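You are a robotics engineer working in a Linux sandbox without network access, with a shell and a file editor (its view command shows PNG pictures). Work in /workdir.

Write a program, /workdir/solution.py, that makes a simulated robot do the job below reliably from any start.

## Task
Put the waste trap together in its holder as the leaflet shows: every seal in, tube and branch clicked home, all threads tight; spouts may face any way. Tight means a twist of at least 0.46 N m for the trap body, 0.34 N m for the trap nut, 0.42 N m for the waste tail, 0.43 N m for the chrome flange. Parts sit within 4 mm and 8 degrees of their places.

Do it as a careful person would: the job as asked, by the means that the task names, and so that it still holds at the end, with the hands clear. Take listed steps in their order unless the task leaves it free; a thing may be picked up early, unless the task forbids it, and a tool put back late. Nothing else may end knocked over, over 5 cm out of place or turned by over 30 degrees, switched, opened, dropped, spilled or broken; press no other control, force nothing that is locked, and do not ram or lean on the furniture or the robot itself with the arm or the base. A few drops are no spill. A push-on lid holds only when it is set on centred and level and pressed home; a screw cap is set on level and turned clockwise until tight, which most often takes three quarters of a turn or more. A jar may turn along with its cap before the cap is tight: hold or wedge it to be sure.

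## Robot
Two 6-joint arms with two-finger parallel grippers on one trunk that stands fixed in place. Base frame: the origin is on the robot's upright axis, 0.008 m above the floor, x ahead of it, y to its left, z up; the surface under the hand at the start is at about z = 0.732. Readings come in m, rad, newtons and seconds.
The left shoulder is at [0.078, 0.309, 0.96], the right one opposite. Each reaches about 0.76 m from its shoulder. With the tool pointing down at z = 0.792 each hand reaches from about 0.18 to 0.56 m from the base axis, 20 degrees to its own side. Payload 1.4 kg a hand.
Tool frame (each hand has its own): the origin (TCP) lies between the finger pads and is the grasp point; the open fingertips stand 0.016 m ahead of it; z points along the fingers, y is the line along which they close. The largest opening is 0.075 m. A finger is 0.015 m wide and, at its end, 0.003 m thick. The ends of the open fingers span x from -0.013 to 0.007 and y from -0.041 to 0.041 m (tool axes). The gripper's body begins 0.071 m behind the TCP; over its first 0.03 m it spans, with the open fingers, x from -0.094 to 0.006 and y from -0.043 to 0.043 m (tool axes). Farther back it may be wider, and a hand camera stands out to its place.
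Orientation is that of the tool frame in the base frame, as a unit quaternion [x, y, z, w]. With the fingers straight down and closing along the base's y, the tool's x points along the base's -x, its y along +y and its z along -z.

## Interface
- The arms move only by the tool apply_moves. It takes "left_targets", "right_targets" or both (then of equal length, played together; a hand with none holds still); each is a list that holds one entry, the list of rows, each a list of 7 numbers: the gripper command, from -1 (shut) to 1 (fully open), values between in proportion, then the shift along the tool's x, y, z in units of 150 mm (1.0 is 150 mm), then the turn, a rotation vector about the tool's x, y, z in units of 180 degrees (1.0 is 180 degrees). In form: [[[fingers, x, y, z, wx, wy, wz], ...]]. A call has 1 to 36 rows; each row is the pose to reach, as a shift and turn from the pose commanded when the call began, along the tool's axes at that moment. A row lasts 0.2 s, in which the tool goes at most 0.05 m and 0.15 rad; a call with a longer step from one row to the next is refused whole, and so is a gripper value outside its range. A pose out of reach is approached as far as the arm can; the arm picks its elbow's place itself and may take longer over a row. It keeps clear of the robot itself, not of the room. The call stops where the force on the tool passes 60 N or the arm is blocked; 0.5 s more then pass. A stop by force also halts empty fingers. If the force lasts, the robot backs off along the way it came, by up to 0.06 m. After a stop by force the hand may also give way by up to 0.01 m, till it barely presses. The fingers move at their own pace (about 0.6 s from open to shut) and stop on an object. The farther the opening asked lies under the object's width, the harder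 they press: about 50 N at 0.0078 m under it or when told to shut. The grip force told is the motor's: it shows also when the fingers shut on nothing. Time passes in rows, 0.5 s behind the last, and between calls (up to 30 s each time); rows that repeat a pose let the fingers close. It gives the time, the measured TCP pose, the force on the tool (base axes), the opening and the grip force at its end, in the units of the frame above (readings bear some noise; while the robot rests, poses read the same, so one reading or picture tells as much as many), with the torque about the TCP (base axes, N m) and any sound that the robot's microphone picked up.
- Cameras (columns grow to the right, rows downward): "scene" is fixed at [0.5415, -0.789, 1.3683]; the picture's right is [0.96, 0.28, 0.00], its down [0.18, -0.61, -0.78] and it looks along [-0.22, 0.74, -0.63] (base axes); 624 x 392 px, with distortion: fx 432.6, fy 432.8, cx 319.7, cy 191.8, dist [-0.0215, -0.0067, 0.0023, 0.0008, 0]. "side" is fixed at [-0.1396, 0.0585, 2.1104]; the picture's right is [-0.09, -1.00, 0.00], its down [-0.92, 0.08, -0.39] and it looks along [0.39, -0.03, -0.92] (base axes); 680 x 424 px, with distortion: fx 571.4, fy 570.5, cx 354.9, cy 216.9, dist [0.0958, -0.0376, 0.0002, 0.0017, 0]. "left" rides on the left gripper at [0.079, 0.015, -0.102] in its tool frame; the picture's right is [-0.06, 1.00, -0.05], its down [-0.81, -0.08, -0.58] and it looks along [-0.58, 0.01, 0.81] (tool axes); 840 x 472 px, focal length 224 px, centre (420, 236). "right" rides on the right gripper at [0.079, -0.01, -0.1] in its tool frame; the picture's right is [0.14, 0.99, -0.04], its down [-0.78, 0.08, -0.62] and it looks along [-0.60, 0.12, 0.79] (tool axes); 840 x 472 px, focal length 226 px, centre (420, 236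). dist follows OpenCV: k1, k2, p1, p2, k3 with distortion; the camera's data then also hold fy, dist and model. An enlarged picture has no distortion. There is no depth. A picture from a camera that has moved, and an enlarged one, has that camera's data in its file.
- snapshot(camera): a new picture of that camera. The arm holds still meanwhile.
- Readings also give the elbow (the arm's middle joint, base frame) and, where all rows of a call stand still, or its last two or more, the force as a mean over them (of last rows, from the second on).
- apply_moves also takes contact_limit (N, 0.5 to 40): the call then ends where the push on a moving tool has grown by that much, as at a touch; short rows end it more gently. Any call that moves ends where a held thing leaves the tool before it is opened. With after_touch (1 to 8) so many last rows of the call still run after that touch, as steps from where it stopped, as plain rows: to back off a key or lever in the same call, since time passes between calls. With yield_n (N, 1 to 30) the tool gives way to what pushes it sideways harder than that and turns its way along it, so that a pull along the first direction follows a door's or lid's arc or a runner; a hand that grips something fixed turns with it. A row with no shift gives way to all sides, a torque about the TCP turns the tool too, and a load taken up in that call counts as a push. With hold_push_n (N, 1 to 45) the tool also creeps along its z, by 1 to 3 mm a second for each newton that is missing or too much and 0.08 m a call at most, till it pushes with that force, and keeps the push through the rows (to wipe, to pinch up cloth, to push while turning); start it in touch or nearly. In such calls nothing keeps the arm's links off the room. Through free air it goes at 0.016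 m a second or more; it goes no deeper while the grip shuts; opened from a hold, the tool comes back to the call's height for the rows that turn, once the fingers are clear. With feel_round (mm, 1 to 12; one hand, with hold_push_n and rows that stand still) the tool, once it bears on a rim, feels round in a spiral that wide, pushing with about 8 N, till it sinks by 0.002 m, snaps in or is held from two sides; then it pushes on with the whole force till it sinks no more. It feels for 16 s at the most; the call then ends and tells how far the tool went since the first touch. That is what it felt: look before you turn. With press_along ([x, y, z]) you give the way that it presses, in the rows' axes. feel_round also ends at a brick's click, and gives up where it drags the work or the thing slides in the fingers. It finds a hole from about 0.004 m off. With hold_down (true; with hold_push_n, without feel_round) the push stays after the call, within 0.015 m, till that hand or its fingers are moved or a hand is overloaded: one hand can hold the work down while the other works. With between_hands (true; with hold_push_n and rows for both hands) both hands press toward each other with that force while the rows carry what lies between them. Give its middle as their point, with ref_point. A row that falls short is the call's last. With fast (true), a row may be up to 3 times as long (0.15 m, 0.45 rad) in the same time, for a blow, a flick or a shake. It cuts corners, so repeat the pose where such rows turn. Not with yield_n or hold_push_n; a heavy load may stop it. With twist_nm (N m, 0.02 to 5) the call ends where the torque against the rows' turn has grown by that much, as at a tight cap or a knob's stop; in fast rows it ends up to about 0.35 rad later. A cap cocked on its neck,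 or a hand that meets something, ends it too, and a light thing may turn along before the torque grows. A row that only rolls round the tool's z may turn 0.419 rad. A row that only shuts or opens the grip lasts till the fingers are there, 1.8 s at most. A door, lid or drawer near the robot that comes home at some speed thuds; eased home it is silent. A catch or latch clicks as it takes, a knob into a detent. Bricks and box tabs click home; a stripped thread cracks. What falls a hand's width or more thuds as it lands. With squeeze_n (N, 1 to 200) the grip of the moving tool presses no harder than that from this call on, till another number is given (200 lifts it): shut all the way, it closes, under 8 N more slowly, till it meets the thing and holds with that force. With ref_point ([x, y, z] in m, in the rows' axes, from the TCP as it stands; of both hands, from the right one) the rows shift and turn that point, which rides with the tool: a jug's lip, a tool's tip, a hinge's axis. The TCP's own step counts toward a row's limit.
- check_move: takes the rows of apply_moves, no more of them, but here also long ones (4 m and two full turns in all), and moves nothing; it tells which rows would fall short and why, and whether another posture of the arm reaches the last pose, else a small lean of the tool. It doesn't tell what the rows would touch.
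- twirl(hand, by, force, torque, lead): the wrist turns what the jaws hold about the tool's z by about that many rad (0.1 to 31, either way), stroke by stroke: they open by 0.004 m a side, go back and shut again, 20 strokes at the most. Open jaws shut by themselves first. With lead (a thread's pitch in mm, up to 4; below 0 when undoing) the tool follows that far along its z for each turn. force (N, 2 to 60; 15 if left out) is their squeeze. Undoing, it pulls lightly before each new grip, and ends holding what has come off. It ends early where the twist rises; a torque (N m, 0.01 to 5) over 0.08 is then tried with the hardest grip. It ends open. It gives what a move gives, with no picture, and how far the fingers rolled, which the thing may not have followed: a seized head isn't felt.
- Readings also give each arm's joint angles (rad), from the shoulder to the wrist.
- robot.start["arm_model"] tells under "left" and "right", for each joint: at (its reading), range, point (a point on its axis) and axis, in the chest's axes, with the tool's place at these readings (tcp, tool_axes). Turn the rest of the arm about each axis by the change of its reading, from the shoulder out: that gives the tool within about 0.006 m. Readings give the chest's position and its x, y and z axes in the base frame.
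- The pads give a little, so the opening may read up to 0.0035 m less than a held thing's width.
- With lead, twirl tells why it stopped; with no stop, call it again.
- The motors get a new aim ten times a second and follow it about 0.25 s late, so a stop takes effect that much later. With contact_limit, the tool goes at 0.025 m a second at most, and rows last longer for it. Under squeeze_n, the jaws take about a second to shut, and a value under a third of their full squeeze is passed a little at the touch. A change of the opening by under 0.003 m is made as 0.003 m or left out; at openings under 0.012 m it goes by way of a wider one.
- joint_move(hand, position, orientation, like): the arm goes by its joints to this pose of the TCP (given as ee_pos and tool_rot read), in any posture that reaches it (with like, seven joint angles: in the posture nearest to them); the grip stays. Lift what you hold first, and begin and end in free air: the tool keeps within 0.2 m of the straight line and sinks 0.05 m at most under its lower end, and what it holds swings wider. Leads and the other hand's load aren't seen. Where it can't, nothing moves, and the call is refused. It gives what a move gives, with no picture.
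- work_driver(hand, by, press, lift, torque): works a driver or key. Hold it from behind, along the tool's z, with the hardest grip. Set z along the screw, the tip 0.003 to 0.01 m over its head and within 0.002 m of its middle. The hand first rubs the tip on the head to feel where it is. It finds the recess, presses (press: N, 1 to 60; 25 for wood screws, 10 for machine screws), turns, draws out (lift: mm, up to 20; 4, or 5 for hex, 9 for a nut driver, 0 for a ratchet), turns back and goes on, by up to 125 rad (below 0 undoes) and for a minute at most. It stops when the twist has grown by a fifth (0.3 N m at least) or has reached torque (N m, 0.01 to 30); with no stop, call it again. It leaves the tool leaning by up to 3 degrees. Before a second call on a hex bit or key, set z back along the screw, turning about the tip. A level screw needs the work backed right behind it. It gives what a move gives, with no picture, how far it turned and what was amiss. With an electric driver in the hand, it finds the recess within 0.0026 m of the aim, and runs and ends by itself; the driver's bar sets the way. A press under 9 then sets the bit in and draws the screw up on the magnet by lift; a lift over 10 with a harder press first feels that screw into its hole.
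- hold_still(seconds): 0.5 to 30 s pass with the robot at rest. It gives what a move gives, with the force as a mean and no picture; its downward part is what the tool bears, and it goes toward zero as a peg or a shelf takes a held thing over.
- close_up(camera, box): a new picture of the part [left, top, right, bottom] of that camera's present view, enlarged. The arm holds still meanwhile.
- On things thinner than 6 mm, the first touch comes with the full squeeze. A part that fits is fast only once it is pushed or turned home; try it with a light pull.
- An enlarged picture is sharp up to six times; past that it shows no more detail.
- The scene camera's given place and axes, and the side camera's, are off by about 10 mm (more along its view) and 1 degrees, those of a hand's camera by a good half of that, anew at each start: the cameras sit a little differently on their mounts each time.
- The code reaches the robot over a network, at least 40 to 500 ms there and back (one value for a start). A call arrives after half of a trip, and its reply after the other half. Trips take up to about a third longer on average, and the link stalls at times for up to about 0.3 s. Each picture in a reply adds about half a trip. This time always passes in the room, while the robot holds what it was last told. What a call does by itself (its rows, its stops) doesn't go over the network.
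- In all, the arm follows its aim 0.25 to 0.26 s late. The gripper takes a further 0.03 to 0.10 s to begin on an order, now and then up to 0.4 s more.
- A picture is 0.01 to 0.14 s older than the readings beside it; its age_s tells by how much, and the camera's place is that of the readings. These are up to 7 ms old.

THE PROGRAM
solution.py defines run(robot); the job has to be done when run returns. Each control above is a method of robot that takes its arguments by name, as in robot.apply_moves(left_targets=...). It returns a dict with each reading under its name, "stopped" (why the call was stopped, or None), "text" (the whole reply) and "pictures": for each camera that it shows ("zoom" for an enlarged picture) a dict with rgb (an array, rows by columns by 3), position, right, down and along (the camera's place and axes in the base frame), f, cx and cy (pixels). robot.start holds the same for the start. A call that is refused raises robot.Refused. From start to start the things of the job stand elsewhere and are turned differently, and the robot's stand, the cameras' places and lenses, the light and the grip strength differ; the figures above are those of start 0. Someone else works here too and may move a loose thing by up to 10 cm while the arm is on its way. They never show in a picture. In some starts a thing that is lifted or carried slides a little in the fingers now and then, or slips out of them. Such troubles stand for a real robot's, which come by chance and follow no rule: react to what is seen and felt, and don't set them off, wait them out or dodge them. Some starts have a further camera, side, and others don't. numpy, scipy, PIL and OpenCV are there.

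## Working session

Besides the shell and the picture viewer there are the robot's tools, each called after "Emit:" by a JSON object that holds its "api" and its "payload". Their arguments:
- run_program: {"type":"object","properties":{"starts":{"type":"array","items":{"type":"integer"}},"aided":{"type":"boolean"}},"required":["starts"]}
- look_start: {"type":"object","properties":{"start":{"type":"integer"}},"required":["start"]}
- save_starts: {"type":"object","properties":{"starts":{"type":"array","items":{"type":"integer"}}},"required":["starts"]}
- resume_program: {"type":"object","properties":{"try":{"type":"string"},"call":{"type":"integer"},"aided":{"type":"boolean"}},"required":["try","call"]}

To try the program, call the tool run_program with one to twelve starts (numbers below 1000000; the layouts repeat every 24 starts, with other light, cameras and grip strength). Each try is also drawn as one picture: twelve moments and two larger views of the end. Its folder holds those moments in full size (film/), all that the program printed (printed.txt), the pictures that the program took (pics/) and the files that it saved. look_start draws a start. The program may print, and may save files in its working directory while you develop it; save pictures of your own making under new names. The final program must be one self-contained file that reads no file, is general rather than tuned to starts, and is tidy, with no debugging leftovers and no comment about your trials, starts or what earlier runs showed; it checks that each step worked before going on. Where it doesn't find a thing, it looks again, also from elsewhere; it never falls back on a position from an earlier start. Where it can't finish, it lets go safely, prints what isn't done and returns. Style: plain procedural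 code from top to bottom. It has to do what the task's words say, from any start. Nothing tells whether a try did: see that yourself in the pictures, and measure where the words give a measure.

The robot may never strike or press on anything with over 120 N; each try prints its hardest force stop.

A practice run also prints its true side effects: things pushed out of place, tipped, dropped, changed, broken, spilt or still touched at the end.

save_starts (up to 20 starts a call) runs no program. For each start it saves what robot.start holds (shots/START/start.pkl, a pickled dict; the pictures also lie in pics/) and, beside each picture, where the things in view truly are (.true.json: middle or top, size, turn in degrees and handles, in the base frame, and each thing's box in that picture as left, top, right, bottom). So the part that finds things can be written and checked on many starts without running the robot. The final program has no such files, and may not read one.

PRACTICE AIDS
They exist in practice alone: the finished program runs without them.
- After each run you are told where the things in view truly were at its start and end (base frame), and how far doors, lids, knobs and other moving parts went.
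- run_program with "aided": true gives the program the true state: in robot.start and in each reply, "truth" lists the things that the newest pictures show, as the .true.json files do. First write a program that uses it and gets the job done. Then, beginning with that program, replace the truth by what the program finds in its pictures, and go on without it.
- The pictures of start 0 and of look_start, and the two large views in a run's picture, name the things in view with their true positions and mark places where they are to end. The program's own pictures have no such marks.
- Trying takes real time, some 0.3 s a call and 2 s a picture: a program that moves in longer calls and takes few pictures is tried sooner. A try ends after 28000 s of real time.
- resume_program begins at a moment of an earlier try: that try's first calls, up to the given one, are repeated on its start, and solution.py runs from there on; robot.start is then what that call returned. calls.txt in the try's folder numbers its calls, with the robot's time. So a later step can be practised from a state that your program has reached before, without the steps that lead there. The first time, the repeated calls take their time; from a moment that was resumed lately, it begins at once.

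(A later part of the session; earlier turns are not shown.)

```bash
cd /workdir && cat src/i_survey.py src/j_work.py
```

```text
# ---------------------------------------------------------------- the survey

def survey():
    """Look over the board with both hands, calibrate the arms from these pictures, and find the parts."""
    views = []
    for hand in HANDS:
        go(hand, [park_joints(hand)], gap=0.05)
    for hand in HANDS:
        mounted = False
        for pose in SURVEY_POSES:
            go(hand, [survey_joints(hand, pose)], rest=2)
            views.append(look(hand))
            if not mounted:
                fingers = finger_edges(hand, true_joints(hand), 0.085)[0]
                mounted = calibrate_mount(look(hand, np.r_[fingers, fingers + 0.02 * true_pose(hand)[1][:, 2]]))
        go(hand, [park_joints(hand)])
    calibrate([locate_camera(view) for view in views])
    find_board(views)
    find_parts(views)
    board = world["board"]
    for hand in HANDS:
        for far in (0.11, -0.09):
            spot, taken = board["centre"] + board["axes"] @ [far, 0.32 * SIDE[hand], 0], []
            for _ in range(2):
                taken += view_from_above(hand, spot, taken)
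            views += taken
    calibrate(views)
    find_board(views)
    find_parts(views)
    for name in [name for name in SECTIONS if name not in world["parts"]]:
        world["parts"].update({name: part for part in find_again(name, views, world["board"]["area"] + [[-0.04], [0.04]])})
    return views


def find_again(name, views, area):
    """Find a part that has been moved or has fallen, whichever way up it is now."""
    others = [part for other, part in world["parts"].items() if other != name]
    feet = [(name, board_height() + raised) for raised in (0, -BOARD_STEP, BAR_HEIGHT)[:2 + (name in RINGS)]]
    guesses = standing_guesses(feet, views, area)
    if name not in EITHER_WAY_UP:
        guesses += [dict(guess, score=0.9 * guess["score"]) for guess in standing_guesses(feet[:1], views, area, flipped=True)]
    if name not in RINGS or all(guess["score"] < 0.3 for guess in guesses):
        guesses += [dict(guess, score=0.9 * guess["score"]) for guess in lying_guesses(name, views, area, others)]
    for guess in guesses:
        guess["score"] *= 0.7 ** sum(np.linalg.norm(guess["foot"] - wrong["foot"]) < 6 * MM and guess["axis"] @ wrong["axis"] > 0.95
                                     for wrong in world["refuted"])
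    log('  guesses', [(r1(g['foot'], 1e3, 0), r1(g['axis']), round(float(g['score']), 2)) for g in sorted(guesses, key=lambda g: -g['score'])[:4]])
    return [with_spout(part, views) for part in share_out(guesses, others) if part["score"] > 0.2]


def hover_over_trap(hand, name, spare=0.0):
    """Bring an empty hand over the place of a part on the trap, if it gets there with some reach to spare."""
    (cost, spin), load = min(((fitting_spin(hand, load, spare), load) for load in ways_to_hold(name, range(20, 61, 10))),
                             key=lambda option: option[0][0] + option[1]["lean"])
    if cost < np.inf:
        take_turn(hand)
        travel(hand, joints_holding(hand, load, rim_for(name) + 0.04 * UP, spin), FULL_GAP, rest=1)
    return cost < np.inf


def check_trap(name):
    """Look with one hand, then with the other, whether a part is on the trap."""
    for hand in HANDS:
        if hover_over_trap(hand, name):
            if is_on_trap(hand, name):
                return True
            del world["parts"][name]
    return False


def search(name):
    """Look for a part, first round its last known place, then all over the board."""
    board, last = world["board"], world["parts"].pop(name, None)
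    spots = [board["centre"] + board["axes"] @ [far, aside, 0] for aside in (-0.3, -0.15, 0.15, 0.3) for far in (-0.08, 0.09)]
    if last and name in SEATS and over_trap(last) and check_trap(name):
        return
    if last:
        spots = [np.r_[last["foot"][:2], board_height()], *sorted(spots, key=lambda spot: np.linalg.norm(spot - last["foot"]))]
    for spot in spots:
        hand, views = nearest_hand(spot), []
        for _ in range(3):
            views += view_from_above(hand, spot, views)
        dbg_views(views)
        for part in find_again(name, views, np.array([spot[:2] - 0.15, spot[:2] + 0.15])) if views else []:
            world["parts"][name] = part
            world["missing"].discard(name)
            return
    raise RuntimeError(f"the {name} is nowhere to be seen")


# ---------------------------------------------------------------- picking up and putting down

def nearby(part):
    return [other for name, other in world["parts"].items()
            if name != part["name"] and np.linalg.norm(other["foot"] - part["foot"]) < 0.13]


def held_part(hand):
    position, axes = true_pose(hand)
    return moved(world[hand]["load"], position, turn_vector(axes), np.zeros(3))


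def as_load(hand, part):
    position, axes = true_pose(hand)
    return moved(part, -position, turn_vector(axes.T), position)


def grips(hand, load):
    """Whether the fingers stand as far apart as the part is wide."""
    return max(load["width"] - 5 * MM, 1 * MM) < reading(hand, "finger_gap") < load["width"] + 2.5 * MM


def check_hold(hand):
    load = world[hand]["load"]
    if load and world[hand]["gap"] == 0 and not grips(hand, load):
        if world["reply"]["stopped"] or reading(hand, "finger_gap") < 1.2 * MM:
            world["missing"].add(load["name"])
            let_go(hand, held_part(hand))
            raise RuntimeError(f"the {load['name']} slipped out of the fingers")


def shown_in(view, points, others):
    """Which points are in the picture and hidden neither by the hand nor by the other parts."""
    sight = points + np.arange(1, 90, 1.5)[:, None, None] * MM * unit(view["place"] - points)
    shown = in_picture(view, points) & ~behind_hand(view, points)
    for other in others:
        shown &= ~inside_part(other, sight).any(0)
    return shown


def colour_share(part, view, others=()):
    """The share of a part, as far as it is not hidden, that shows its colour in a view."""
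    points = points_within(part)
    points = points[shown_in(view, points, others)]
    return float(np.mean(colour_match(part["name"], [view], points) > 0.03)) if len(points) > 8 else 0.0


def ring_outline(part, view, others):
    """Points on a ring's outline in a view, and their directions; the edges' normals point away from the ring."""
    corners, (first, second) = section(part["name"]), across_axes(part["axis"])
    angles = np.arange(60)[:, None] * np.pi / 30
    out = np.cos(angles) * first + np.sin(angles) * second
    points, directions = part["foot"] + corners[:, :1, None] * out + corners[:, 1:, None] * part["axis"], np.cross(part["axis"], out)
    across = (project(view, points) * edge_normals(view, points.mean(0), directions)).sum(-1)
    points = np.r_[points[across.argmax(0), range(60)], points[across.argmin(0), range(60)]]
    shown = shown_in(view, points, [part, *others])
    return points[shown], np.r_[directions, -directions][shown]


def colour_steps(view, pixels, normals, reach):
    """For each point, how many pixels along its normal the ring's colour ends, and how clearly."""
    width = 8
    steps = np.arange(-np.ceil(2 * reach) - width, np.ceil(2 * reach) + width) / 2 + 0.25
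    match = cv2.remap(view["match"], np.float32(pixels[:, None] + steps[:, None] * normals[:, None]), None, cv2.INTER_LINEAR)
    means = np.lib.stride_tricks.sliding_window_view(match, width, axis=1).mean(-1)
    clear, places = np.maximum(means[:, :-width] - means[:, width:], 0), steps[width - 1:-width] + 0.25
    best = (clear * np.exp(-0.4 * (places / reach) ** 2)).argmax(1)
    return places[best], clear[range(len(best)), best] ** 2


def locate_ring(guesses, view, others):
    """Fit a ring to the outline of its colour, starting from each guess. Returns the best fit and the share of its outline found."""
    colours, found = cv2.GaussianBlur(view["rgb"], (0, 0), 0.8), []
    odds = (likeness(guesses[0]["name"], colours) / (likeness("paper", colours) + likeness("board", colours) + 0.11)) ** 2
    view["match"] = odds / (odds + 1)
    for part in guesses:
        for reaches in ((4, 2.5), (2.5, 1.5), (1, 0.6)):
            outline = ring_outline(part, view, others)
            part = moved(part, *fit_edges([(view, *outline)], middle_of(part), 4 * MM, 10 * DEG, reaches, colour_steps)[:2])
        (part,), edges = refine([part], [view], others, 1 * MM, 2 * DEG, reaches=(0.7, 0.5, 0.4))
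        share = fit_edges([(view, *ring_outline(part, view, others))], middle_of(part), 1e-6, 1e-6, [0.7], colour_steps)[2]
        share *= len(outline[0]) / (len(outline[0]) + 15)
        found.append((share * (edges + 0.2), part, share))
    return max(found, key=lambda result: result[0])[1:]


def scattered(part, shift=3 * MM):
    """A part as it is, and a little shifted and tilted in many ways."""
    return [part] + [moved(part, shift * way, 8 * DEG * tilt) for way, tilt in np.random.default_rng(0).normal(size=(15, 2, 3))]


def see_part(hand, name):
    """Measure a loose part from near by."""
    part, others = world["parts"][name], nearby(world["parts"][name])
    view, share = look(hand, box_around(part, 0.016)), 0.0
    if not (name in RINGS and over_trap(part)):
        for guess in [part] + [moved(part, 0, 14 * DEG * way) for way in heading(np.arange(8) * np.pi / 4)]:
            (seen,), edges = refine(measure([guess], view, others, 0.014, 0.014, 4 * DEG)[0], [view], others, tilt_spread=4 * DEG)
            part, share = (seen, edges) if edges > 1.15 * share else (part, share)
            if share > 0.55:
                break
    if name in RINGS and share < 0.55:
        part, share = max((part, share), locate_ring(scattered(part), view, others), key=lambda result: result[1])
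    if share < 0.3 or (share < 0.65 and colour_share(part, view, others) < 0.5):
        world["missing"].add(name)
        world["refuted"].append(world["parts"][name])
        raise RuntimeError(f"the {name} is not where it was")
    world["parts"][name] = part
    return part


def step_at_top(tube, view):
    """From 0 to 1, how dark a line runs between the tube's end face and its flank, as at a step but not at a chamfer."""
    top, axis = top_of(tube), tube["axis"]
    sideways = unit(np.cross(axis, view["place"] - top))
    angles = np.arange(-66, 66, 1)[:, None, None] * DEG
    radii, depths = (np.interp(np.arange(33), [0, 8, 24, 32], knots)[:, None] * MM for knots in ([14.2, 15.1, 16, 16], [0, 0, 1.2, 3]))
    points = top + radii * (np.cos(angles) * np.cross(sideways, axis) + np.sin(angles) * sideways) - depths * axis
    shades = cv2.remap(np.float32(view["rgb"]).mean(-1), np.float32(project(view, points)), None, cv2.INTER_LINEAR)
    shades = shades.reshape(11, 12, 33).mean(1)
    brim = np.minimum(np.maximum.accumulate(shades, 1), np.maximum.accumulate(shades[:, ::-1], 1)[:, ::-1])
    return (brim - shades).max(1).mean() / (np.ptp(shades, axis=1).mean() + 10)


def orient_tube():
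    """Look at the dip tube's ends from near by; the end with the step is its foot."""
    tube, steps = world["parts"]["dip tube"], [0.25, 0.25]
    for end in range(2):
        options = [(3.5, None, None)]
        for hand in HANDS:
            q, sight = viewpoints(hand, top_of(tube), 0.03)
            slant = np.arccos(-unit(sight) @ tube["axis"]) / DEG
            options += zip(((slant - 53) / 10) ** 2 + 200 * (np.linalg.norm(sight, axis=1) - 0.14) ** 2 + 3 * unit(sight)[:, 2], [hand] * len(q), q)
        _, hand, q = min(options, key=lambda option: option[0])
        if hand:
            take_turn(hand)
            travel(hand, q, rest=2)
            tube = see_part(hand, "dip tube")
            view = look(hand, box_around(tube, 6 * MM)[8:])
            seen = measure([tube], view, nearby(tube), 3 * MM, 3 * MM, 4 * DEG)[0]
            steps[end] = step_at_top(refine(seen, [view], nearby(tube), tilt_spread=4 * DEG)[0][0], view)
        tube = world["parts"]["dip tube"] = turned_over(tube)
    log('#%d ENDS' % DBG['n'], r1(steps, 1, 2))
    if steps[0] > steps[1]:
        world["parts"]["dip tube"] = turned_over(tube)


def see_load(hand, view, others=()):
    """Measure where the held part sits in the fingers."""
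    held = held_part(hand)
    if held["name"] in RINGS:
        held, share = locate_ring(scattered(held), view, others)
    else:
        (slid,), slid_share = measure([held], view, others, tilt_spread=4 * DEG)
        (held,), share = refine([held], [view], others, tilt_spread=4 * DEG)
        held, share = (slid, slid_share) if slid_share > share + 0.05 else (held, share)
    if held["name"] == "basin stopper":  # the grip squashes it, so its size does not tell how far off it is
        sight = unit(middle_of(held) - view["place"])
        held = moved(held, ((middle_of(held_part(hand)) - middle_of(held)) @ sight) * sight)
    if share > 0.25:
        world[hand]["load"] = as_load(hand, held)


def hover_over(hand, load):
    """Bring the open fingers over a loose part, as it is seen from there. Returns its pose, the spin and the joint angles."""
    for looked in range(5):
        cost, pose, spin = best_grasp(hand, load, world["parts"][load["name"]], staying=looked > 0)
        if cost == np.inf:
            break
        hover = joints_holding(hand, load, pose["foot"] + hover_height(pose) * UP, spin, pose["axis"])
        if looked and is_at(hand, hover, 16, 16) and np.abs(hover - true_joints(hand))[4:].max() < 18 * DEG:
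            return pose, spin, hover
        travel(hand, hover, opening_for(load), rest=1)
        see_part(hand, load["name"])
    world["missed"].append((hand, load["side"], load["lean"]))
    raise RuntimeError(f"the {load['name']} cannot be gripped as planned")


def lift_off(hand, grasp, clear, hover):
    """Lift what was gripped. A ring that jams on its bar comes free when it is pushed the way the fingers point."""
    load = world[hand]["load"]
    for ahead in (3 * MM, 12 * MM):
        go(hand, [clear + fine_step(hand, clear, ahead * true_pose(hand)[1][:, 2] * [1, 1, 0]), hover], speed=0.5)
        if load["name"] not in RINGS or is_at(hand, hover, 25, 22):
            return
        go(hand, [clear, grasp], speed=0.5)
    world["missed"].append((hand, load["side"], load["lean"]))
    let_go(hand, held_part(hand))
    raise RuntimeError(f"the {load['name']} sticks fast")


def pick(hand, load):
    """Take a loose part into the given hold, and lift it unless it is already started on the trap."""
    name = load["name"]
    take_turn(hand)
    pose, spin, hover = hover_over(hand, load)
    off_bar = name in RINGS and not on_bar(pose)
    lowest = 2.5 * MM * (name not in RINGS) if is_lying(pose) else max(tips_under(load) - 0.5 * MM, 0) * off_bar
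    path = [joints_holding(hand, load, pose["foot"] + (lowest + height) * UP, spin, pose["axis"])
            for height in (hover_height(pose) - 0.015, 0.008, 0.004, 0.002, 0)]
    go(hand, path[:-1], speed=0.4)
    settle(hand, path[-1], 1.8, 0.8 if is_soft(name) else 1.5, 6)
    if is_at(hand, path[-1], 4, 2 if name in RINGS else 3.5):
        command(hand, [], grip=0)
    if world[hand]["gap"] or not grips(hand, load):
        world["missed"].append((hand, load["side"], load["lean"]))
        rise(hand, 0.03, grip=opening_for(load))
        raise RuntimeError(f"the grasp missed the {name}")
    axes = true_pose(hand)[1]
    world[hand]["load"] = dict(load, spout=world["parts"].pop(name)["spout"] @ axes,
                               foot=load["foot"] + (miss(hand, path[-1]) - lowest * UP) @ axes * [1, 0, 1])
    if not is_started(pose):
        lift_off(hand, path[-1], path[1], hover)
        see_load(hand, look(hand, box_around(held_part(hand), 0.012)))


def let_go(hand, part):
    opening = opening_for(world[hand]["load"])
    world[hand]["load"], world["parts"][part["name"]] = None, part
    rise(hand, hover_height(part), grip=opening)


def free_spots(hand, name):
    """Places on the board with room for a part, the handiest first."""
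    board = world["board"]
    spots = board["centre"] + np.reshape(np.mgrid[-0.13:0.11:0.02, -0.32:0.33:0.02, 0:1].T, (-1, 3)) @ board["axes"].T
    room = room_distance(spots + 0.01 * UP, [name]) - (SPOUTS[name][2] if name in SPOUTS else radius_of(name))
    worth = np.minimum(room, 0.035) - 0.5 * np.maximum(beyond_board(spots) + 0.09, 0)
    for user in (hand, nearest_hand(world["parts"]["trap cup"]["foot"])):
        worth -= 0.8 * (np.linalg.norm((spots - shoulder(user))[:, :2], axis=1) - 0.45) ** 2
    chosen = []
    for index in np.argsort(-worth):
        if room[index] > 0.008 and all(np.linalg.norm(spots[index] - spot) > 0.035 for spot in chosen):
            chosen.append(spots[index])
    return chosen[:10]


def best_place(hand, load):
    """Cost, pose and spin of the best way to put a held part on the board: upright, else with its top toward the arm, else on its top."""
    name, options = load["name"], [(np.inf, None, 0.0)]
    spots, lying = free_spots(hand, name), max(TOPPLED.get(name, [90])[0], 80)
    ways = [(0, 0, 0)] + [(8 + abs(angle) / 15, lying, angle) for angle in (0, 40, -40, 80, -80, 130, -130, 180)] + [(30, 180, 0)]
    for extra, tilt, angle in ways:
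        for rank, spot in enumerate(spots if min(option[0] for option in options) > extra else []):
            pose = toppled(name, spot, azimuth_of(shoulder(hand) - spot) + angle * DEG, tilt * DEG)
            cost, spin = best_spin(hand, load, pose, 0.03, carried=True)
            options.append((cost + extra + 0.05 * rank, pose, spin))
    return min(options, key=lambda option: option[0])


def put_down(hand):
    """Stand the held part on a free spot of the board, or lay it there."""
    cost, pose, spin = best_place(hand, world[hand]["load"])
    if cost == np.inf:
        raise RuntimeError(f"there is no place to put the {world[hand]['load']['name']} down")

    def at(height):
        return joints_holding(hand, world[hand]["load"], pose["foot"] + height * MM * UP, spin, pose["axis"])

    travel(hand, at(30))
    see_load(hand, look(hand, box_around(held_part(hand), 0.012)))
    for height in range(8, -21, -4):
        go(hand, [at(height + 3), at(height + 1), at(height)], speed=0.3)
        if (held_part(hand)["foot"] - pose["foot"])[2] > (height + 4) * MM and reading(hand, "ft_force")[2] > 1:
            break
    go(hand, [true_joints(hand)])
    part = held_part(hand)
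    let_go(hand, dict(pose, foot=part["foot"], spout=part["spout"]))


def plan_relay(part):
    """The cheapest way to bring a part to a handier place, standing if that can be: cost, hand and hold."""
    loads, best = ways_to_hold(part["name"], LEANS), (np.inf, None, None)
    if part["name"] in FOOT_GRIPS:
        loads = ([load for load in loads if part["name"] == "dip tube" or -56 * DEG < load["lean"] < 101 * DEG]
                 + [by_foot(load) for load in loads if not -124 * DEG < load["lean"] < 79 * DEG])
    if part["spout"].any() and all(best_grasp(hand, load, part)[0] > 12 for hand in HANDS for load in loads):
        loads += [by_spout(load) for load in loads]
    grasps = [(*best_grasp(hand, load, part), hand, load) for hand in HANDS for load in loads]
    for cost, pose, spin, hand, load in sorted(grasps, key=lambda grasp: grasp[0] + abs(grasp[4]["lean"])):
        cost += 2 * max(abs(load["lean"]) / DEG - 45, 0) / 45
        if cost < best[0]:
            axes = arm_at(hand, joints_holding(hand, load, pose["foot"], spin, pose["axis"]))[1]
            cost += best_place(hand, dict(load, spout=part["spout"] @ axes))[0]
            best = min(best, (cost, hand, load), key=lambda option: option[0])
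    return best


def fetch(name):
    """Take a part into a hold in which it can be fitted, if need be by way of a handier place. Returns the hand."""
    for _ in range(5):
        if name == "blue washer" and (len(world["missed"]) > 1 or not on_bar(world["parts"][name])):
            world["washer on bar"] = False
        cost, hand, load = plan_fitting(world["parts"][name])
        direct = cost < 4.5 or is_started(world["parts"][name])
        if not direct:
            relay = plan_relay(world["parts"][name])
            direct = cost < relay[0] + 2
            cost, hand, load = (cost, hand, load) if direct else relay
        if cost == np.inf:
            raise RuntimeError(f"the {name} is out of reach")
        pick(hand, load)
        if direct and not (is_soft(name) and tips_under(world[hand]["load"]) > 5 * MM):
            return hand
        put_down(hand)
    raise RuntimeError(f"the {name} did not come into a useful hold")
```

```bash
cd /workdir && cat src/k_fit.py src/z_main.py
```

```text
# ---------------------------------------------------------------- the growing trap

def stack():
    return [world["parts"][name] for name in world["fitted"]]


def stack_axis():
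    return world["parts"]["trap cup"]["axis"]


def rim_for(name):
    """The middle of the rim over or into which a part goes."""
    return top_of(world["parts"][SEATS[name][0]])


def seated(name, short=0.0):
    """A part as it stands when it is home, or short of that."""
    return solid(name, rim_for(name) + (short - SEATS[name][1] * MM) * stack_axis(), stack_axis())


def upper_stack():
    top = max(extent(part)[1] for part in stack())
    return [part for part in stack() if middle_of(part)[2] > top - 0.085]


def move_stack(seen):
    """Take the whole trap to stand as one of its parts is seen to."""
    known = world["parts"][seen["name"]]
    shift, rotation = middle_of(seen) - middle_of(known), np.cross(known["axis"], seen["axis"])
    world["parts"].update({part["name"]: moved(part, shift, rotation, middle_of(known)) for part in stack()})


def see_stack(view, others=()):
    """Measure where the trap stands for the hand that looks, and how it leans in its holder."""
    pivot = middle_of(upper_stack()[-1])
    righted = [moved(part, 0, 0.5 * np.cross(stack_axis(), UP), pivot) for part in upper_stack()]
    found, share = measure(righted, view, others, 12 * MM, 10 * MM, 1 * DEG)
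    world["tipped"] = share < (0.18 if np.linalg.norm(middle_of(found[-1]) - pivot) < 5 * MM else 0.27)
    if world["tipped"]:
        raise RuntimeError("the trap does not stand as it did")
    move_stack(found[-1])


def right_trap(name):
    """Find the trap again and, if it has tipped in its holder, take it by its top and stand it upright."""
    upper, foot = upper_stack(), world["parts"]["trap cup"]["foot"]
    tilts = [0 * UP] + [angle * DEG * way for angle in (7, 10, 13) for way in heading(np.arange(16) * np.pi / 8)]
    for hand in sorted(HANDS, key=lambda hand: hand != nearest_hand(foot)) * 2:
        if not hover_over_trap(hand, name, 0.035):
            continue
        view = look(hand, np.concatenate([box_around(part, 0.035) for part in upper]))
        guesses = [measure([moved(part, 0, np.cross(stack_axis(), UP) + tilt, foot) for part in upper], view, (), 0.025, 0.02, 4 * DEG)[0]
                   for tilt in tilts]
        found, share = max((refine(guess, [view], tilt_spread=4 * DEG) for guess in guesses), key=lambda result: result[1])
        top = max(found, key=lambda part: top_of(part)[2])
        if share < 0.3:
            continue
        if top["axis"][2] > np.cos(4 * DEG):
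            move_stack(top)
            world["tipped"] = False
            return
        axes = true_pose(hand)[1]
        grasp = top_of(top) - 8 * MM * top["axis"] - axes @ PINCH
        go(hand, [joints_for(hand, grasp + height * MM * UP, axes) for height in (45, 10, 3, 0)], speed=0.4)
        turns = turn(np.outer([0.2, 0.5, 0.8, 1, 1], np.cross(top["axis"], UP)))
        go(hand, joints_for(hand, foot + turns @ (grasp - foot), turns @ axes), [0, 0, 0, 1, 2], grip=0)
        rise(hand, 0.045, grip=FULL_GAP)
    raise RuntimeError("the trap is not upright in its holder")


def look_at_joint(hand, part):
    return look(hand, np.r_[box_around(part, 0.01), box_around(solid("trap cup", rim_for(part["name"]) - 0.055 * UP), 0.01)])


def off_rim(part):
    """How many millimetres a part's mouth is beside the trap's axis, and how many over its rim."""
    offset = (part["foot"] + MOUTHS.get(part["name"], 0) * part["axis"] - rim_for(part["name"])) / MM
    return np.linalg.norm(np.cross(offset, stack_axis())), offset @ stack_axis()


def askew(part):
    return np.arccos(np.clip(part["axis"] @ stack_axis(), -1, 1))


def is_started(part):
    """Whether a rigid part is past its rim."""
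    aside, height = off_rim(part)
    return not is_soft(part["name"]) and aside < 8 and height < -3.5 and askew(part) < 10 * DEG


def see_joint(hand):
    """Measure the held part and the trap in one picture."""
    view = look_at_joint(hand, held_part(hand))
    see_load(hand, view, upper_stack())
    see_stack(view, [held_part(hand)])


def facing_spin(hand):
    """The spin at which the tool points at the trap the way the arm does."""
    return azimuth_of(world["parts"]["trap cup"]["foot"] - shoulder(hand))


def spin_of(hand):
    closing = true_pose(hand)[1][:, 1]
    return facing_spin(hand) + (np.arctan2(-closing[0], closing[1]) - facing_spin(hand) + np.pi) % (2 * np.pi) - np.pi


def spin_range(hand, load):
    """The spins between which a hand can turn a part on its seat."""
    spins = facing_spin(hand) + np.arange(-90, 91, 5) * DEG
    q = joints_holding(hand, load, seated(load["name"], 3 * MM)["foot"], spins)
    free = (joint_room(q) > 0.16) & (q[:, 2] > 0.75) & (clearance(hand, q, FULL_GAP, None, [load["name"], *world["fitted"]]) > 6 * MM)
    runs, count = ndimage.label(free)
    spins = spins[runs == 1 + np.bincount(runs)[1:].argmax()] if count else spins[18:19]
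    return spins[0], spins[-1]


def fitting_spin(hand, load, spare=0.0):
    """Cost and spin of the best way to hold a part from over the trap down to its seat, with some reach to spare."""
    name, turns = load["name"], np.arange(-60, 61, 6) * DEG
    feet = np.linspace(seated(name)["foot"], rim_for(name) + 0.04 * UP, 3)[:, None]
    q = joints_holding(hand, load, feet, facing_spin(hand) + turns)
    stretched = joints_holding(hand, load, feet + spare * heading(facing_spin(hand)), facing_spin(hand) + turns)
    cost = np.where(joint_room(stretched) > 0, strain(hand, q, opening_for(load), None, (name, *world["fitted"])), np.inf).max(0)
    best = (np.minimum(cost, 1000) + 4 * turns ** 2).argmin()
    return cost[best] + 4 * turns[best] ** 2, facing_spin(hand) + turns[best]


def plan_fitting(part):
    """The best way to carry a part from where it stands onto the trap: cost beyond that of the best hold, hand and hold."""
    name, options, least = part["name"], [(np.inf, None, None)], 100.0
    for hand in HANDS:
        for load in ways_to_hold(name, LEANS[(LEANS >= 0) & (LEANS <= 60)]) if part["axis"][2] > 0.7 else []:
            cost = fitting_spin(hand, load, 8 * MM)[0] + (load["lean"] / (30 * DEG) - 0.5) ** 2
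            if name in (*CLICKS, "basin stopper"):
                cost += max(load["lean"] / DEG - 30, 0) / 4
            if name in TIGHT and cost < np.inf:
                cost += (50 * DEG / (np.ptp(spin_range(hand, load)) + 0.01)) ** 2
            least = min(least, cost)
            options.append((cost + best_grasp(hand, load, part)[0] if cost < np.inf else cost, hand, load))
    cost, hand, load = min(options, key=lambda option: option[0])
    return cost - least, hand, load


def over_rim(hand, spin, low, offset, height, tilt=0.0):
    """Joint angles that hold the load's mouth over the rim, tilted down to the side low and shifted that way, in mm."""
    load = world[hand]["load"]
    axis = unit(stack_axis() + np.tan(tilt) * low)
    mouth = rim_for(load["name"]) + MM * (offset * low + height * stack_axis())
    return joints_holding(hand, load, mouth - MOUTHS.get(load["name"], 0) * axis, spin, axis)


def line_up(hand, goal, sideways=1.5, upward=3.0):
    """Bring the load to a goal over the trap, looking until the picture agrees. False if it stays far off."""
    for _ in range(3):
        settle(hand, goal(), 0.8 * sideways, 0.8 * upward)
        see_joint(hand)
        if is_at(hand, goal(), sideways, upward):
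            break
    return is_at(hand, goal(), 6, 9)


# ---------------------------------------------------------------- setting a part on

def press_down(hand, depth, hardest):
    """Lower the load to a depth (mm) under the rim, twisting a little and pressing harder while it sticks."""
    spin, height, push = spin_of(hand), off_rim(held_part(hand))[1], 0.0
    for step in range(20):
        if height < 1.5 - depth or push > hardest or clicked():
            break
        aim = max(height - 7, -depth - 1)
        go(hand, [over_rim(hand, spin + 3 * DEG * (-1) ** step, UP, 0, (height + aim) / 2), over_rim(hand, spin, UP, 0, aim)], push)
        height = off_rim(held_part(hand))[1]
        log('    press aim %.1f at %.1f aside %.1f push %.1f' % (aim, height, off_rim(held_part(hand))[0], push), r1(reading(hand, 'ft_force')), rel(world[hand]['load']['name']))
        push = max(0.0, push + 0.27 * (height - aim))
    if push > 2:
        go(hand, [over_rim(hand, spin, UP, 0, height)] * 2, [push / 2, 0])


def set_on(hand):
    """Start the held part on its rim: tilted, with one edge first, then drawn home and righted.

    A seal that still hangs on the rim is first pressed over it with the level part.
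    """
    name = world[hand]["load"]["name"]
    spin = fitting_spin(hand, world[hand]["load"])[1]
    side, skirt = -1 if name in GOES_INSIDE else 1, MOUTHS.get(name, 0) / MM
    on_seal = is_soft(world["fitted"][-1]) and name not in GOES_INSIDE

    def at(offset, height, tilt=1.0):
        return over_rim(hand, spin, -heading(spin), side * offset, height, tilt * min(3.7 / BORES[name], 13 * DEG))

    travel(hand, at(0, 30, 0) if on_seal else at(3.5, 28 + skirt), rest=1)
    see_joint(hand)
    if skirt:
        go(hand, [at(3.5, height + skirt) for height in (18, 13, 11, 10)], speed=0.5)
        line_up(hand, lambda: at(3.5, 10 + skirt), 2.5, 5)
    for attempt in range(4 if on_seal else 6):
        if on_seal and attempt < (3 if name in RINGS else 1):
            go(hand, [at(0, height, 0) for height in (18, 13, 11, 10)], speed=0.5)
            if not line_up(hand, lambda: at(0, 10, 0), 1.2):
                continue
            settle(hand, at(0, 4 - min(attempt, 1), 0), 1.0, 2.5, 3)
        else:
            go(hand, [at(3.5, height) for height in (16, 11, 9, 8)], speed=0.5)
            if not line_up(hand, lambda: at(3.5, 8)):
                continue
            settle(hand, at(3.5, -0.5), 1.5, 1.3)
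            pull = 3 + attempt / 2
            go(hand, [at(1.5, -1.5), at(-1, -2), at(-pull, -2.5), at(-pull, -2.5)])
            go(hand, [at(-pull, -4 - step / 2, 1 - step / 7) for step in range(8)] + [at(-1, -8, 0), at(0, -9, 0)])
        press_down(hand, 6, 8 if on_seal else 3)
        see_load(hand, look_at_joint(hand, held_part(hand)), upper_stack())
        log('#%d started?' % DBG['n'], attempt, r1(off_rim(held_part(hand))), 'askew %.0f' % (askew(held_part(hand)) / DEG), rel(name), rel(world['fitted'][-1]))
        if is_started(held_part(hand)):
            return
        go(hand, [at(0, 4, 0), at(0, 16, 0)], speed=0.5)
    if on_seal:
        world["missing"].add(world["fitted"][-1])
    rise(hand, 0.02 + skirt * MM)
    raise RuntimeError(f"the {name} would not start on the {SEATS[name][0]}")


def hook_seal(hand):
    """Hook a seal that is held by its wall over the far side of the rim, and draw it against the neck.

    The fingers stay above the rim; when they open, the seal drops round the neck.
    """
    load = world[hand]["load"]
    name, spin = load["name"], fitting_spin(hand, load)[1]
    low = load["side"] * heading(spin + np.pi / 2)
    near, far = max(tips_under(load) / MM, 1) + 2.5, -min(4, SEATS[name][1] - 0.5)

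    def at(offset, height):
        return over_rim(hand, spin, low, offset, height + (near + far) / 2, (near - far) / (2 * BORES[name]))

    travel(hand, at(2.5, 26), rest=1)
    see_joint(hand)
    for _ in range(4):
        go(hand, [at(2.5, height) for height in (15, 11, 9, 8)], speed=0.5)
        line_up(hand, lambda: at(2.5, 7), 1.3, 2.5)
        line_up(hand, lambda: at(2.5, 0), 1.5, 1.3)
        go(hand, [at(offset, 0) for offset in (1, -0.5, -2, -2)])
        see_joint(hand)
        if is_at(hand, at(-0.7, 0), 1.6, 2.2):
            break
        go(hand, [at(1, 0), at(1, 4)])


def overhang(seal):
    """How far a seal's inner edge is in from its place where it is still over the rim, and in which direction from the axis."""
    name, (first, second), angles = seal["name"], across_axes(seal["axis"]), np.arange(36)[:, None] * 10 * DEG
    edge = seal["foot"] - rim_for(name) + BORES[name] * MM * (np.cos(angles) * first + np.sin(angles) * second)
    inward = np.where(edge[:, 2] > -1 * MM, BORES[name] * MM - np.hypot(edge[:, 0], edge[:, 1]), -1)
    return inward.max(), unit(edge[inward.argmax()] * [1, 1, 0])


def nudge_seal(hand, seal):
    """Draw the side of a seal that hangs on the rim off it, from inside, with shut fingers."""
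    rim, way, (position, axes) = rim_for(seal["name"]), overhang(seal)[1], true_pose(hand)
    outline = finger_edges(hand, true_joints(hand), 0)[0] - position
    tips = outline[outline[:, 2] < outline[:, 2].min() + max(extent(seal)[1] - rim[2] - 2 * MM, 3 * MM)]
    inside = np.r_[(middle_of(seal) + 0.018 * seal["axis"] - (tips.max(0) + tips.min(0)) / 2)[:2], rim[2] + 1.8 * MM - tips[:, 2].min()]
    stroke = ((BORES[seal["name"]] + 1) * MM - ((inside + tips - rim) @ way).max()) * way

    def at(share, height):
        return joints_for(hand, inside + share * stroke + height * MM * UP, axes)

    go(hand, [at(0, height) for height in (25, 12, 7, 5, 4)], grip=0, speed=0.5)
    for share in (0, 0.5, 1):
        settle(hand, at(share, 0), 1.0, 1.2)
    go(hand, [at(0.5, 1), at(0, 3), at(0, 25)], speed=0.4)
    go(hand, [joints_for(hand, position, axes)], gap=FULL_GAP, rest=2)


def locate_on_trap(name, view):
    """The likeliest pose of a part between its rim and its seat, and a score for it."""
    guesses = [seated(name, short) for short in np.arange(0, SEATS[name][1] + 4, 6) * MM]
    if name in RINGS:
        for tilt, aside, depth in ((15 * DEG, 0.1, 5), (35 * DEG, 0.3, 7), (83 * DEG, 0.85, 17)):
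            hanging = seated(name, (SEATS[name][1] - depth) * MM)
            guesses += [moved(hanging, aside * radius_of(name) * low, tilt * np.cross(UP, low)) for low in heading(np.arange(12) * 30 * DEG)]
        return locate_ring(guesses, view, upper_stack())
    found = [measure([guess], view, upper_stack(), 5 * MM, 3 * MM, 3 * DEG) for guess in guesses]
    return max(((part, share * colour_share(part, view, upper_stack())) for (part,), share in found), key=lambda result: result[1])


def see_on_trap(hand, name):
    """Look for a part on the trap; false if it is not there."""
    view = look_at_joint(hand, seated(name, SEATS[name][1] * MM))
    world["missing"].add(name)
    world["parts"][name] = seated(name)
    see_stack(view, [] if name in RINGS else [seated(name)])
    part, score = locate_on_trap(name, view)
    log('#%d on trap' % DBG['n'], name, r1(off_rim(part)), round(askew(part) / DEG), round(float(score), 2), 'oh %.1f' % (overhang(part)[0] / MM), rel(name))
    if score > 0.25:
        world["missing"].discard(name)
        world["parts"][name] = part
    return score > 0.25


def sits_well(part):
    """Whether a part is in its place; a ring or the collar need only be on its neck, for the next part takes it along."""
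    name, (aside, height) = part["name"], off_rim(part)
    if is_soft(name):
        return aside < 5 and height < 3 and askew(part) < 25 * DEG and overhang(part)[0] < (2.2 + 0.4 * part.get("nudges", 0)) * MM
    if name in (*RINGS, "overflow collar"):
        return aside < 5 and height < -5
    if name == "basin stopper" and world["popped"]:
        return False
    return aside < 4 and abs((part["foot"] - seated(name)["foot"]) @ stack_axis()) < 2 * MM and askew(part) < 7 * DEG


def is_on_trap(hand, name):
    """Look for a part on the trap, and centre it there if it is a seal."""
    for nudges in range(5):
        if not see_on_trap(hand, name):
            return False
        part = world["parts"][name] = dict(world["parts"][name], nudges=nudges)
        if not is_soft(name) or sits_well(part) or askew(part) > 55 * DEG or nudges == 4:
            return True
        nudge_seal(hand, part)


# ---------------------------------------------------------------- clicks and threads

def press_home(hand, push):
    """Press once on the held part, with a push that rises and falls without a pause."""
    q = over_rim(hand, spin_of(hand), UP, 0, off_rim(held_part(hand))[1])
    pushes = np.r_[np.linspace(0, push - 3, int(push / 5))[1:], push - 1.5, push, push * np.array([0.75, 0.5, 0.3, 0.12, 0])]
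    stopped = go(hand, [q] * len(pushes), pushes)
    log('#%d pressed' % DBG['n'], push, r1(off_rim(held_part(hand))), r1(reading(hand, 'ft_force')), rel(world[hand]['load']['name']))
    if stopped:
        renew_command(hand)


def press_to_click(hand):
    """Press on the held part, harder each time, until there is a click; false if none comes."""
    world["heard"] = ""
    for push in (20, 34, 46, 54, 60):
        press_home(hand, push)
        if clicked():
            break
    return clicked()


def mend_click(hand):
    """If a click joint was heard to come apart, press it home again by way of the held part, provided that this bears on it."""
    if world["popped"] and world[hand]["load"]["name"] in ("hose branch", "waste tail", "chrome flange", "basin stopper"):
        world["popped"] = False
        press_to_click(hand)


def click_home(hand):
    """Click the held part home. A dip tube that does not click is upside down, and is taken out again."""
    name, spin, height = world[hand]["load"]["name"], spin_of(hand), off_rim(held_part(hand))[1]
    if press_to_click(hand):
        return
    if name == "dip tube":
        go(hand, [over_rim(hand, spin, UP, 0, out) for out in np.linspace(height, 25, 12)])
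        put_down(hand)
        world["parts"][name] = turned_over(world["parts"][name])
    raise RuntimeError(f"the {name} did not click")


def twist_on(hand, centre):
    """The torque with which the hand twists something clockwise about an upright axis."""
    return float((reading(hand, "ft_torque") + np.cross(true_pose(hand)[0] - centre, reading(hand, "ft_force")))[2])


def screw_home(hand):
    """Turn the held part clockwise, stroke by stroke, until it is tight. Returns how far it was turned."""
    name = world[hand]["load"]["name"]
    hold = as_held(name, world[hand]["load"]["lean"])
    first, last = spin_range(hand, hold)
    wanted, turned = TIGHT[name] + 0.35, 0.0

    def arc(end, step):
        spins = np.linspace(spin_of(hand), end, 2 + int(abs(end - spin_of(hand)) / (step * DEG)))[1:]
        return joints_holding(hand, world[hand]["load"], seated(name, THREAD_LENGTH * max(1 - turned / THREAD_TURN, 0))["foot"], spins)

    def regrip(end):
        world[hand]["load"] = hold
        path = arc(end, 7)
        go(hand, path, grip=opening_for(hold))
        settle(hand, path[-1], 2.5, 2.5, 6)

    while turned < 2.5 * THREAD_TURN:
        start, path = spin_of(hand), arc(first, 7 if turned + spin_of(hand) - first < 0.75 * THREAD_TURN else 4.5)
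        push = 4 if turned < 1.2 * THREAD_TURN else 9
        stopped = go(hand, [*path, path[-1]], [push] * len(path) + [0], grip=0, twist_nm=0.3)
        turned += max(start - spin_of(hand), 20 * DEG)
        log('  stroke %d..%d turned %d twist %.2f' % (start / DEG, spin_of(hand) / DEG, turned / DEG, twist_on(hand, rim_for(name))), r1(reading(hand, 'ft_force')), r1(reading(hand, 'finger_gap'), 1e3), 'STOP' if stopped else '', rel(name), yaws())
        stiff = stopped or twist_on(hand, rim_for(name)) > 0.4
        mend_click(hand)
        if stiff:
            regrip(min(last, (first + last) / 2 + 20 * DEG))
            command(hand, [], grip=0)
            start, twist = spin_of(hand), 0.0
            for _ in range(12):
                go(hand, arc(spin_of(hand) - 3.5 * DEG, 2), 4, twist)
                twist = max(twist_on(hand, rim_for(name)), 0)
                log('    proof %.1f %.2f' % (spin_of(hand) / DEG, twist), r1(reading(hand, 'ft_force')), rel(name), yaws())
                if twist > wanted or spin_of(hand) < first:
                    break
            go(hand, [*arc(spin_of(hand), 2)] * 2, [2, 0], [twist / 2, 0])
            turned += max(start - spin_of(hand), 0)
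            if twist > wanted:
                return turned
        regrip(last)
    command(hand, [], grip=0)
    world["popped"] |= "hose branch" in world["fitted"]  # a branch that is not clicked home turns along
    raise RuntimeError(f"the {name} does not get tight")


# ---------------------------------------------------------------- the job

def attach(hand, attempt):
    """Fit the held part to the trap, let go of it and check that it sits in its place."""
    name, world["heard"] = world[hand]["load"]["name"], ""
    if is_soft(name):
        hook_seal(hand)
    else:
        if not is_started(held_part(hand)):
            set_on(hand)
        short = THREAD_LENGTH if name in TIGHT else max(tips_under(world[hand]["load"]) + 1.5 * MM, 0)
        press_down(hand, SEATS[name][1] - (MOUTHS.get(name, 0) + short) / MM, 10)
        world["parts"].update({below: seated(below) for below in world["fitted"][1:]})
    if name in CLICKS and not clicked():
        click_home(hand)
    if name == "basin stopper":
        press_home(hand, min(44 + 8 * attempt, 60))
    if name not in TIGHT:
        mend_click(hand)
    felt_home = name in CLICKS or (name in TIGHT and screw_home(hand) > 0.8 * THREAD_TURN)
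    let_go(hand, seated(name))
    if not felt_home and not (is_on_trap(hand, name) and sits_well(world["parts"][name])):
        raise RuntimeError(f"the {name} does not sit in its place")


def free_hands():
    """Let go safely of whatever is held."""
    for hand in (hand for hand in HANDS if world[hand]["load"]):
        if is_started(held_part(hand)):
            let_go(hand, held_part(hand))
        else:
            put_down(hand)


def fit(name):
    """Find, fetch and attach a part, trying again after a mishap."""
    patience = world["reply"]["time_s"] + 600
    world.update(missed=[], refuted=[])
    for attempt in range(8):
        if world["fitted"][-1] in world["missing"]:
            fit(world["fitted"].pop())
        try:
            free_hands()
            if world["tipped"]:
                right_trap(name)
            lost = name in world["missing"] or name not in world["parts"]
            if lost:
                search(name)
            if name == "dip tube" and (lost or attempt == 0):
                orient_tube()
            if name in (*TIGHT, *CLICKS) or not sits_well(world["parts"][name]):
                attach(fetch(name), attempt)
            if not is_soft(name):
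                world["parts"][name] = seated(name)
            world["fitted"].append(name)
            return
        except (RuntimeError, world["robot"].Refused) as trouble:
            print(f"Mishap: {trouble}.")
        if world["reply"]["time_s"] > patience:
            break
    raise RuntimeError(f"the {name} could not be fitted")


def run(robot):
    wake(robot)
    try:
        survey()
        for name in SEATS:
            fit(name)
        print("The trap is put together.")
    except (RuntimeError, robot.Refused) as trouble:
        print(f"Stopped: {trouble}. Not done: {', '.join(name for name in SEATS if name not in world['fitted'])}.")
    if "parts" in world:
        try:
            free_hands()
            for hand in HANDS:
                park(hand)
        except (RuntimeError, robot.Refused) as trouble:
            print(f"The hands are not clear: {trouble}.")
```

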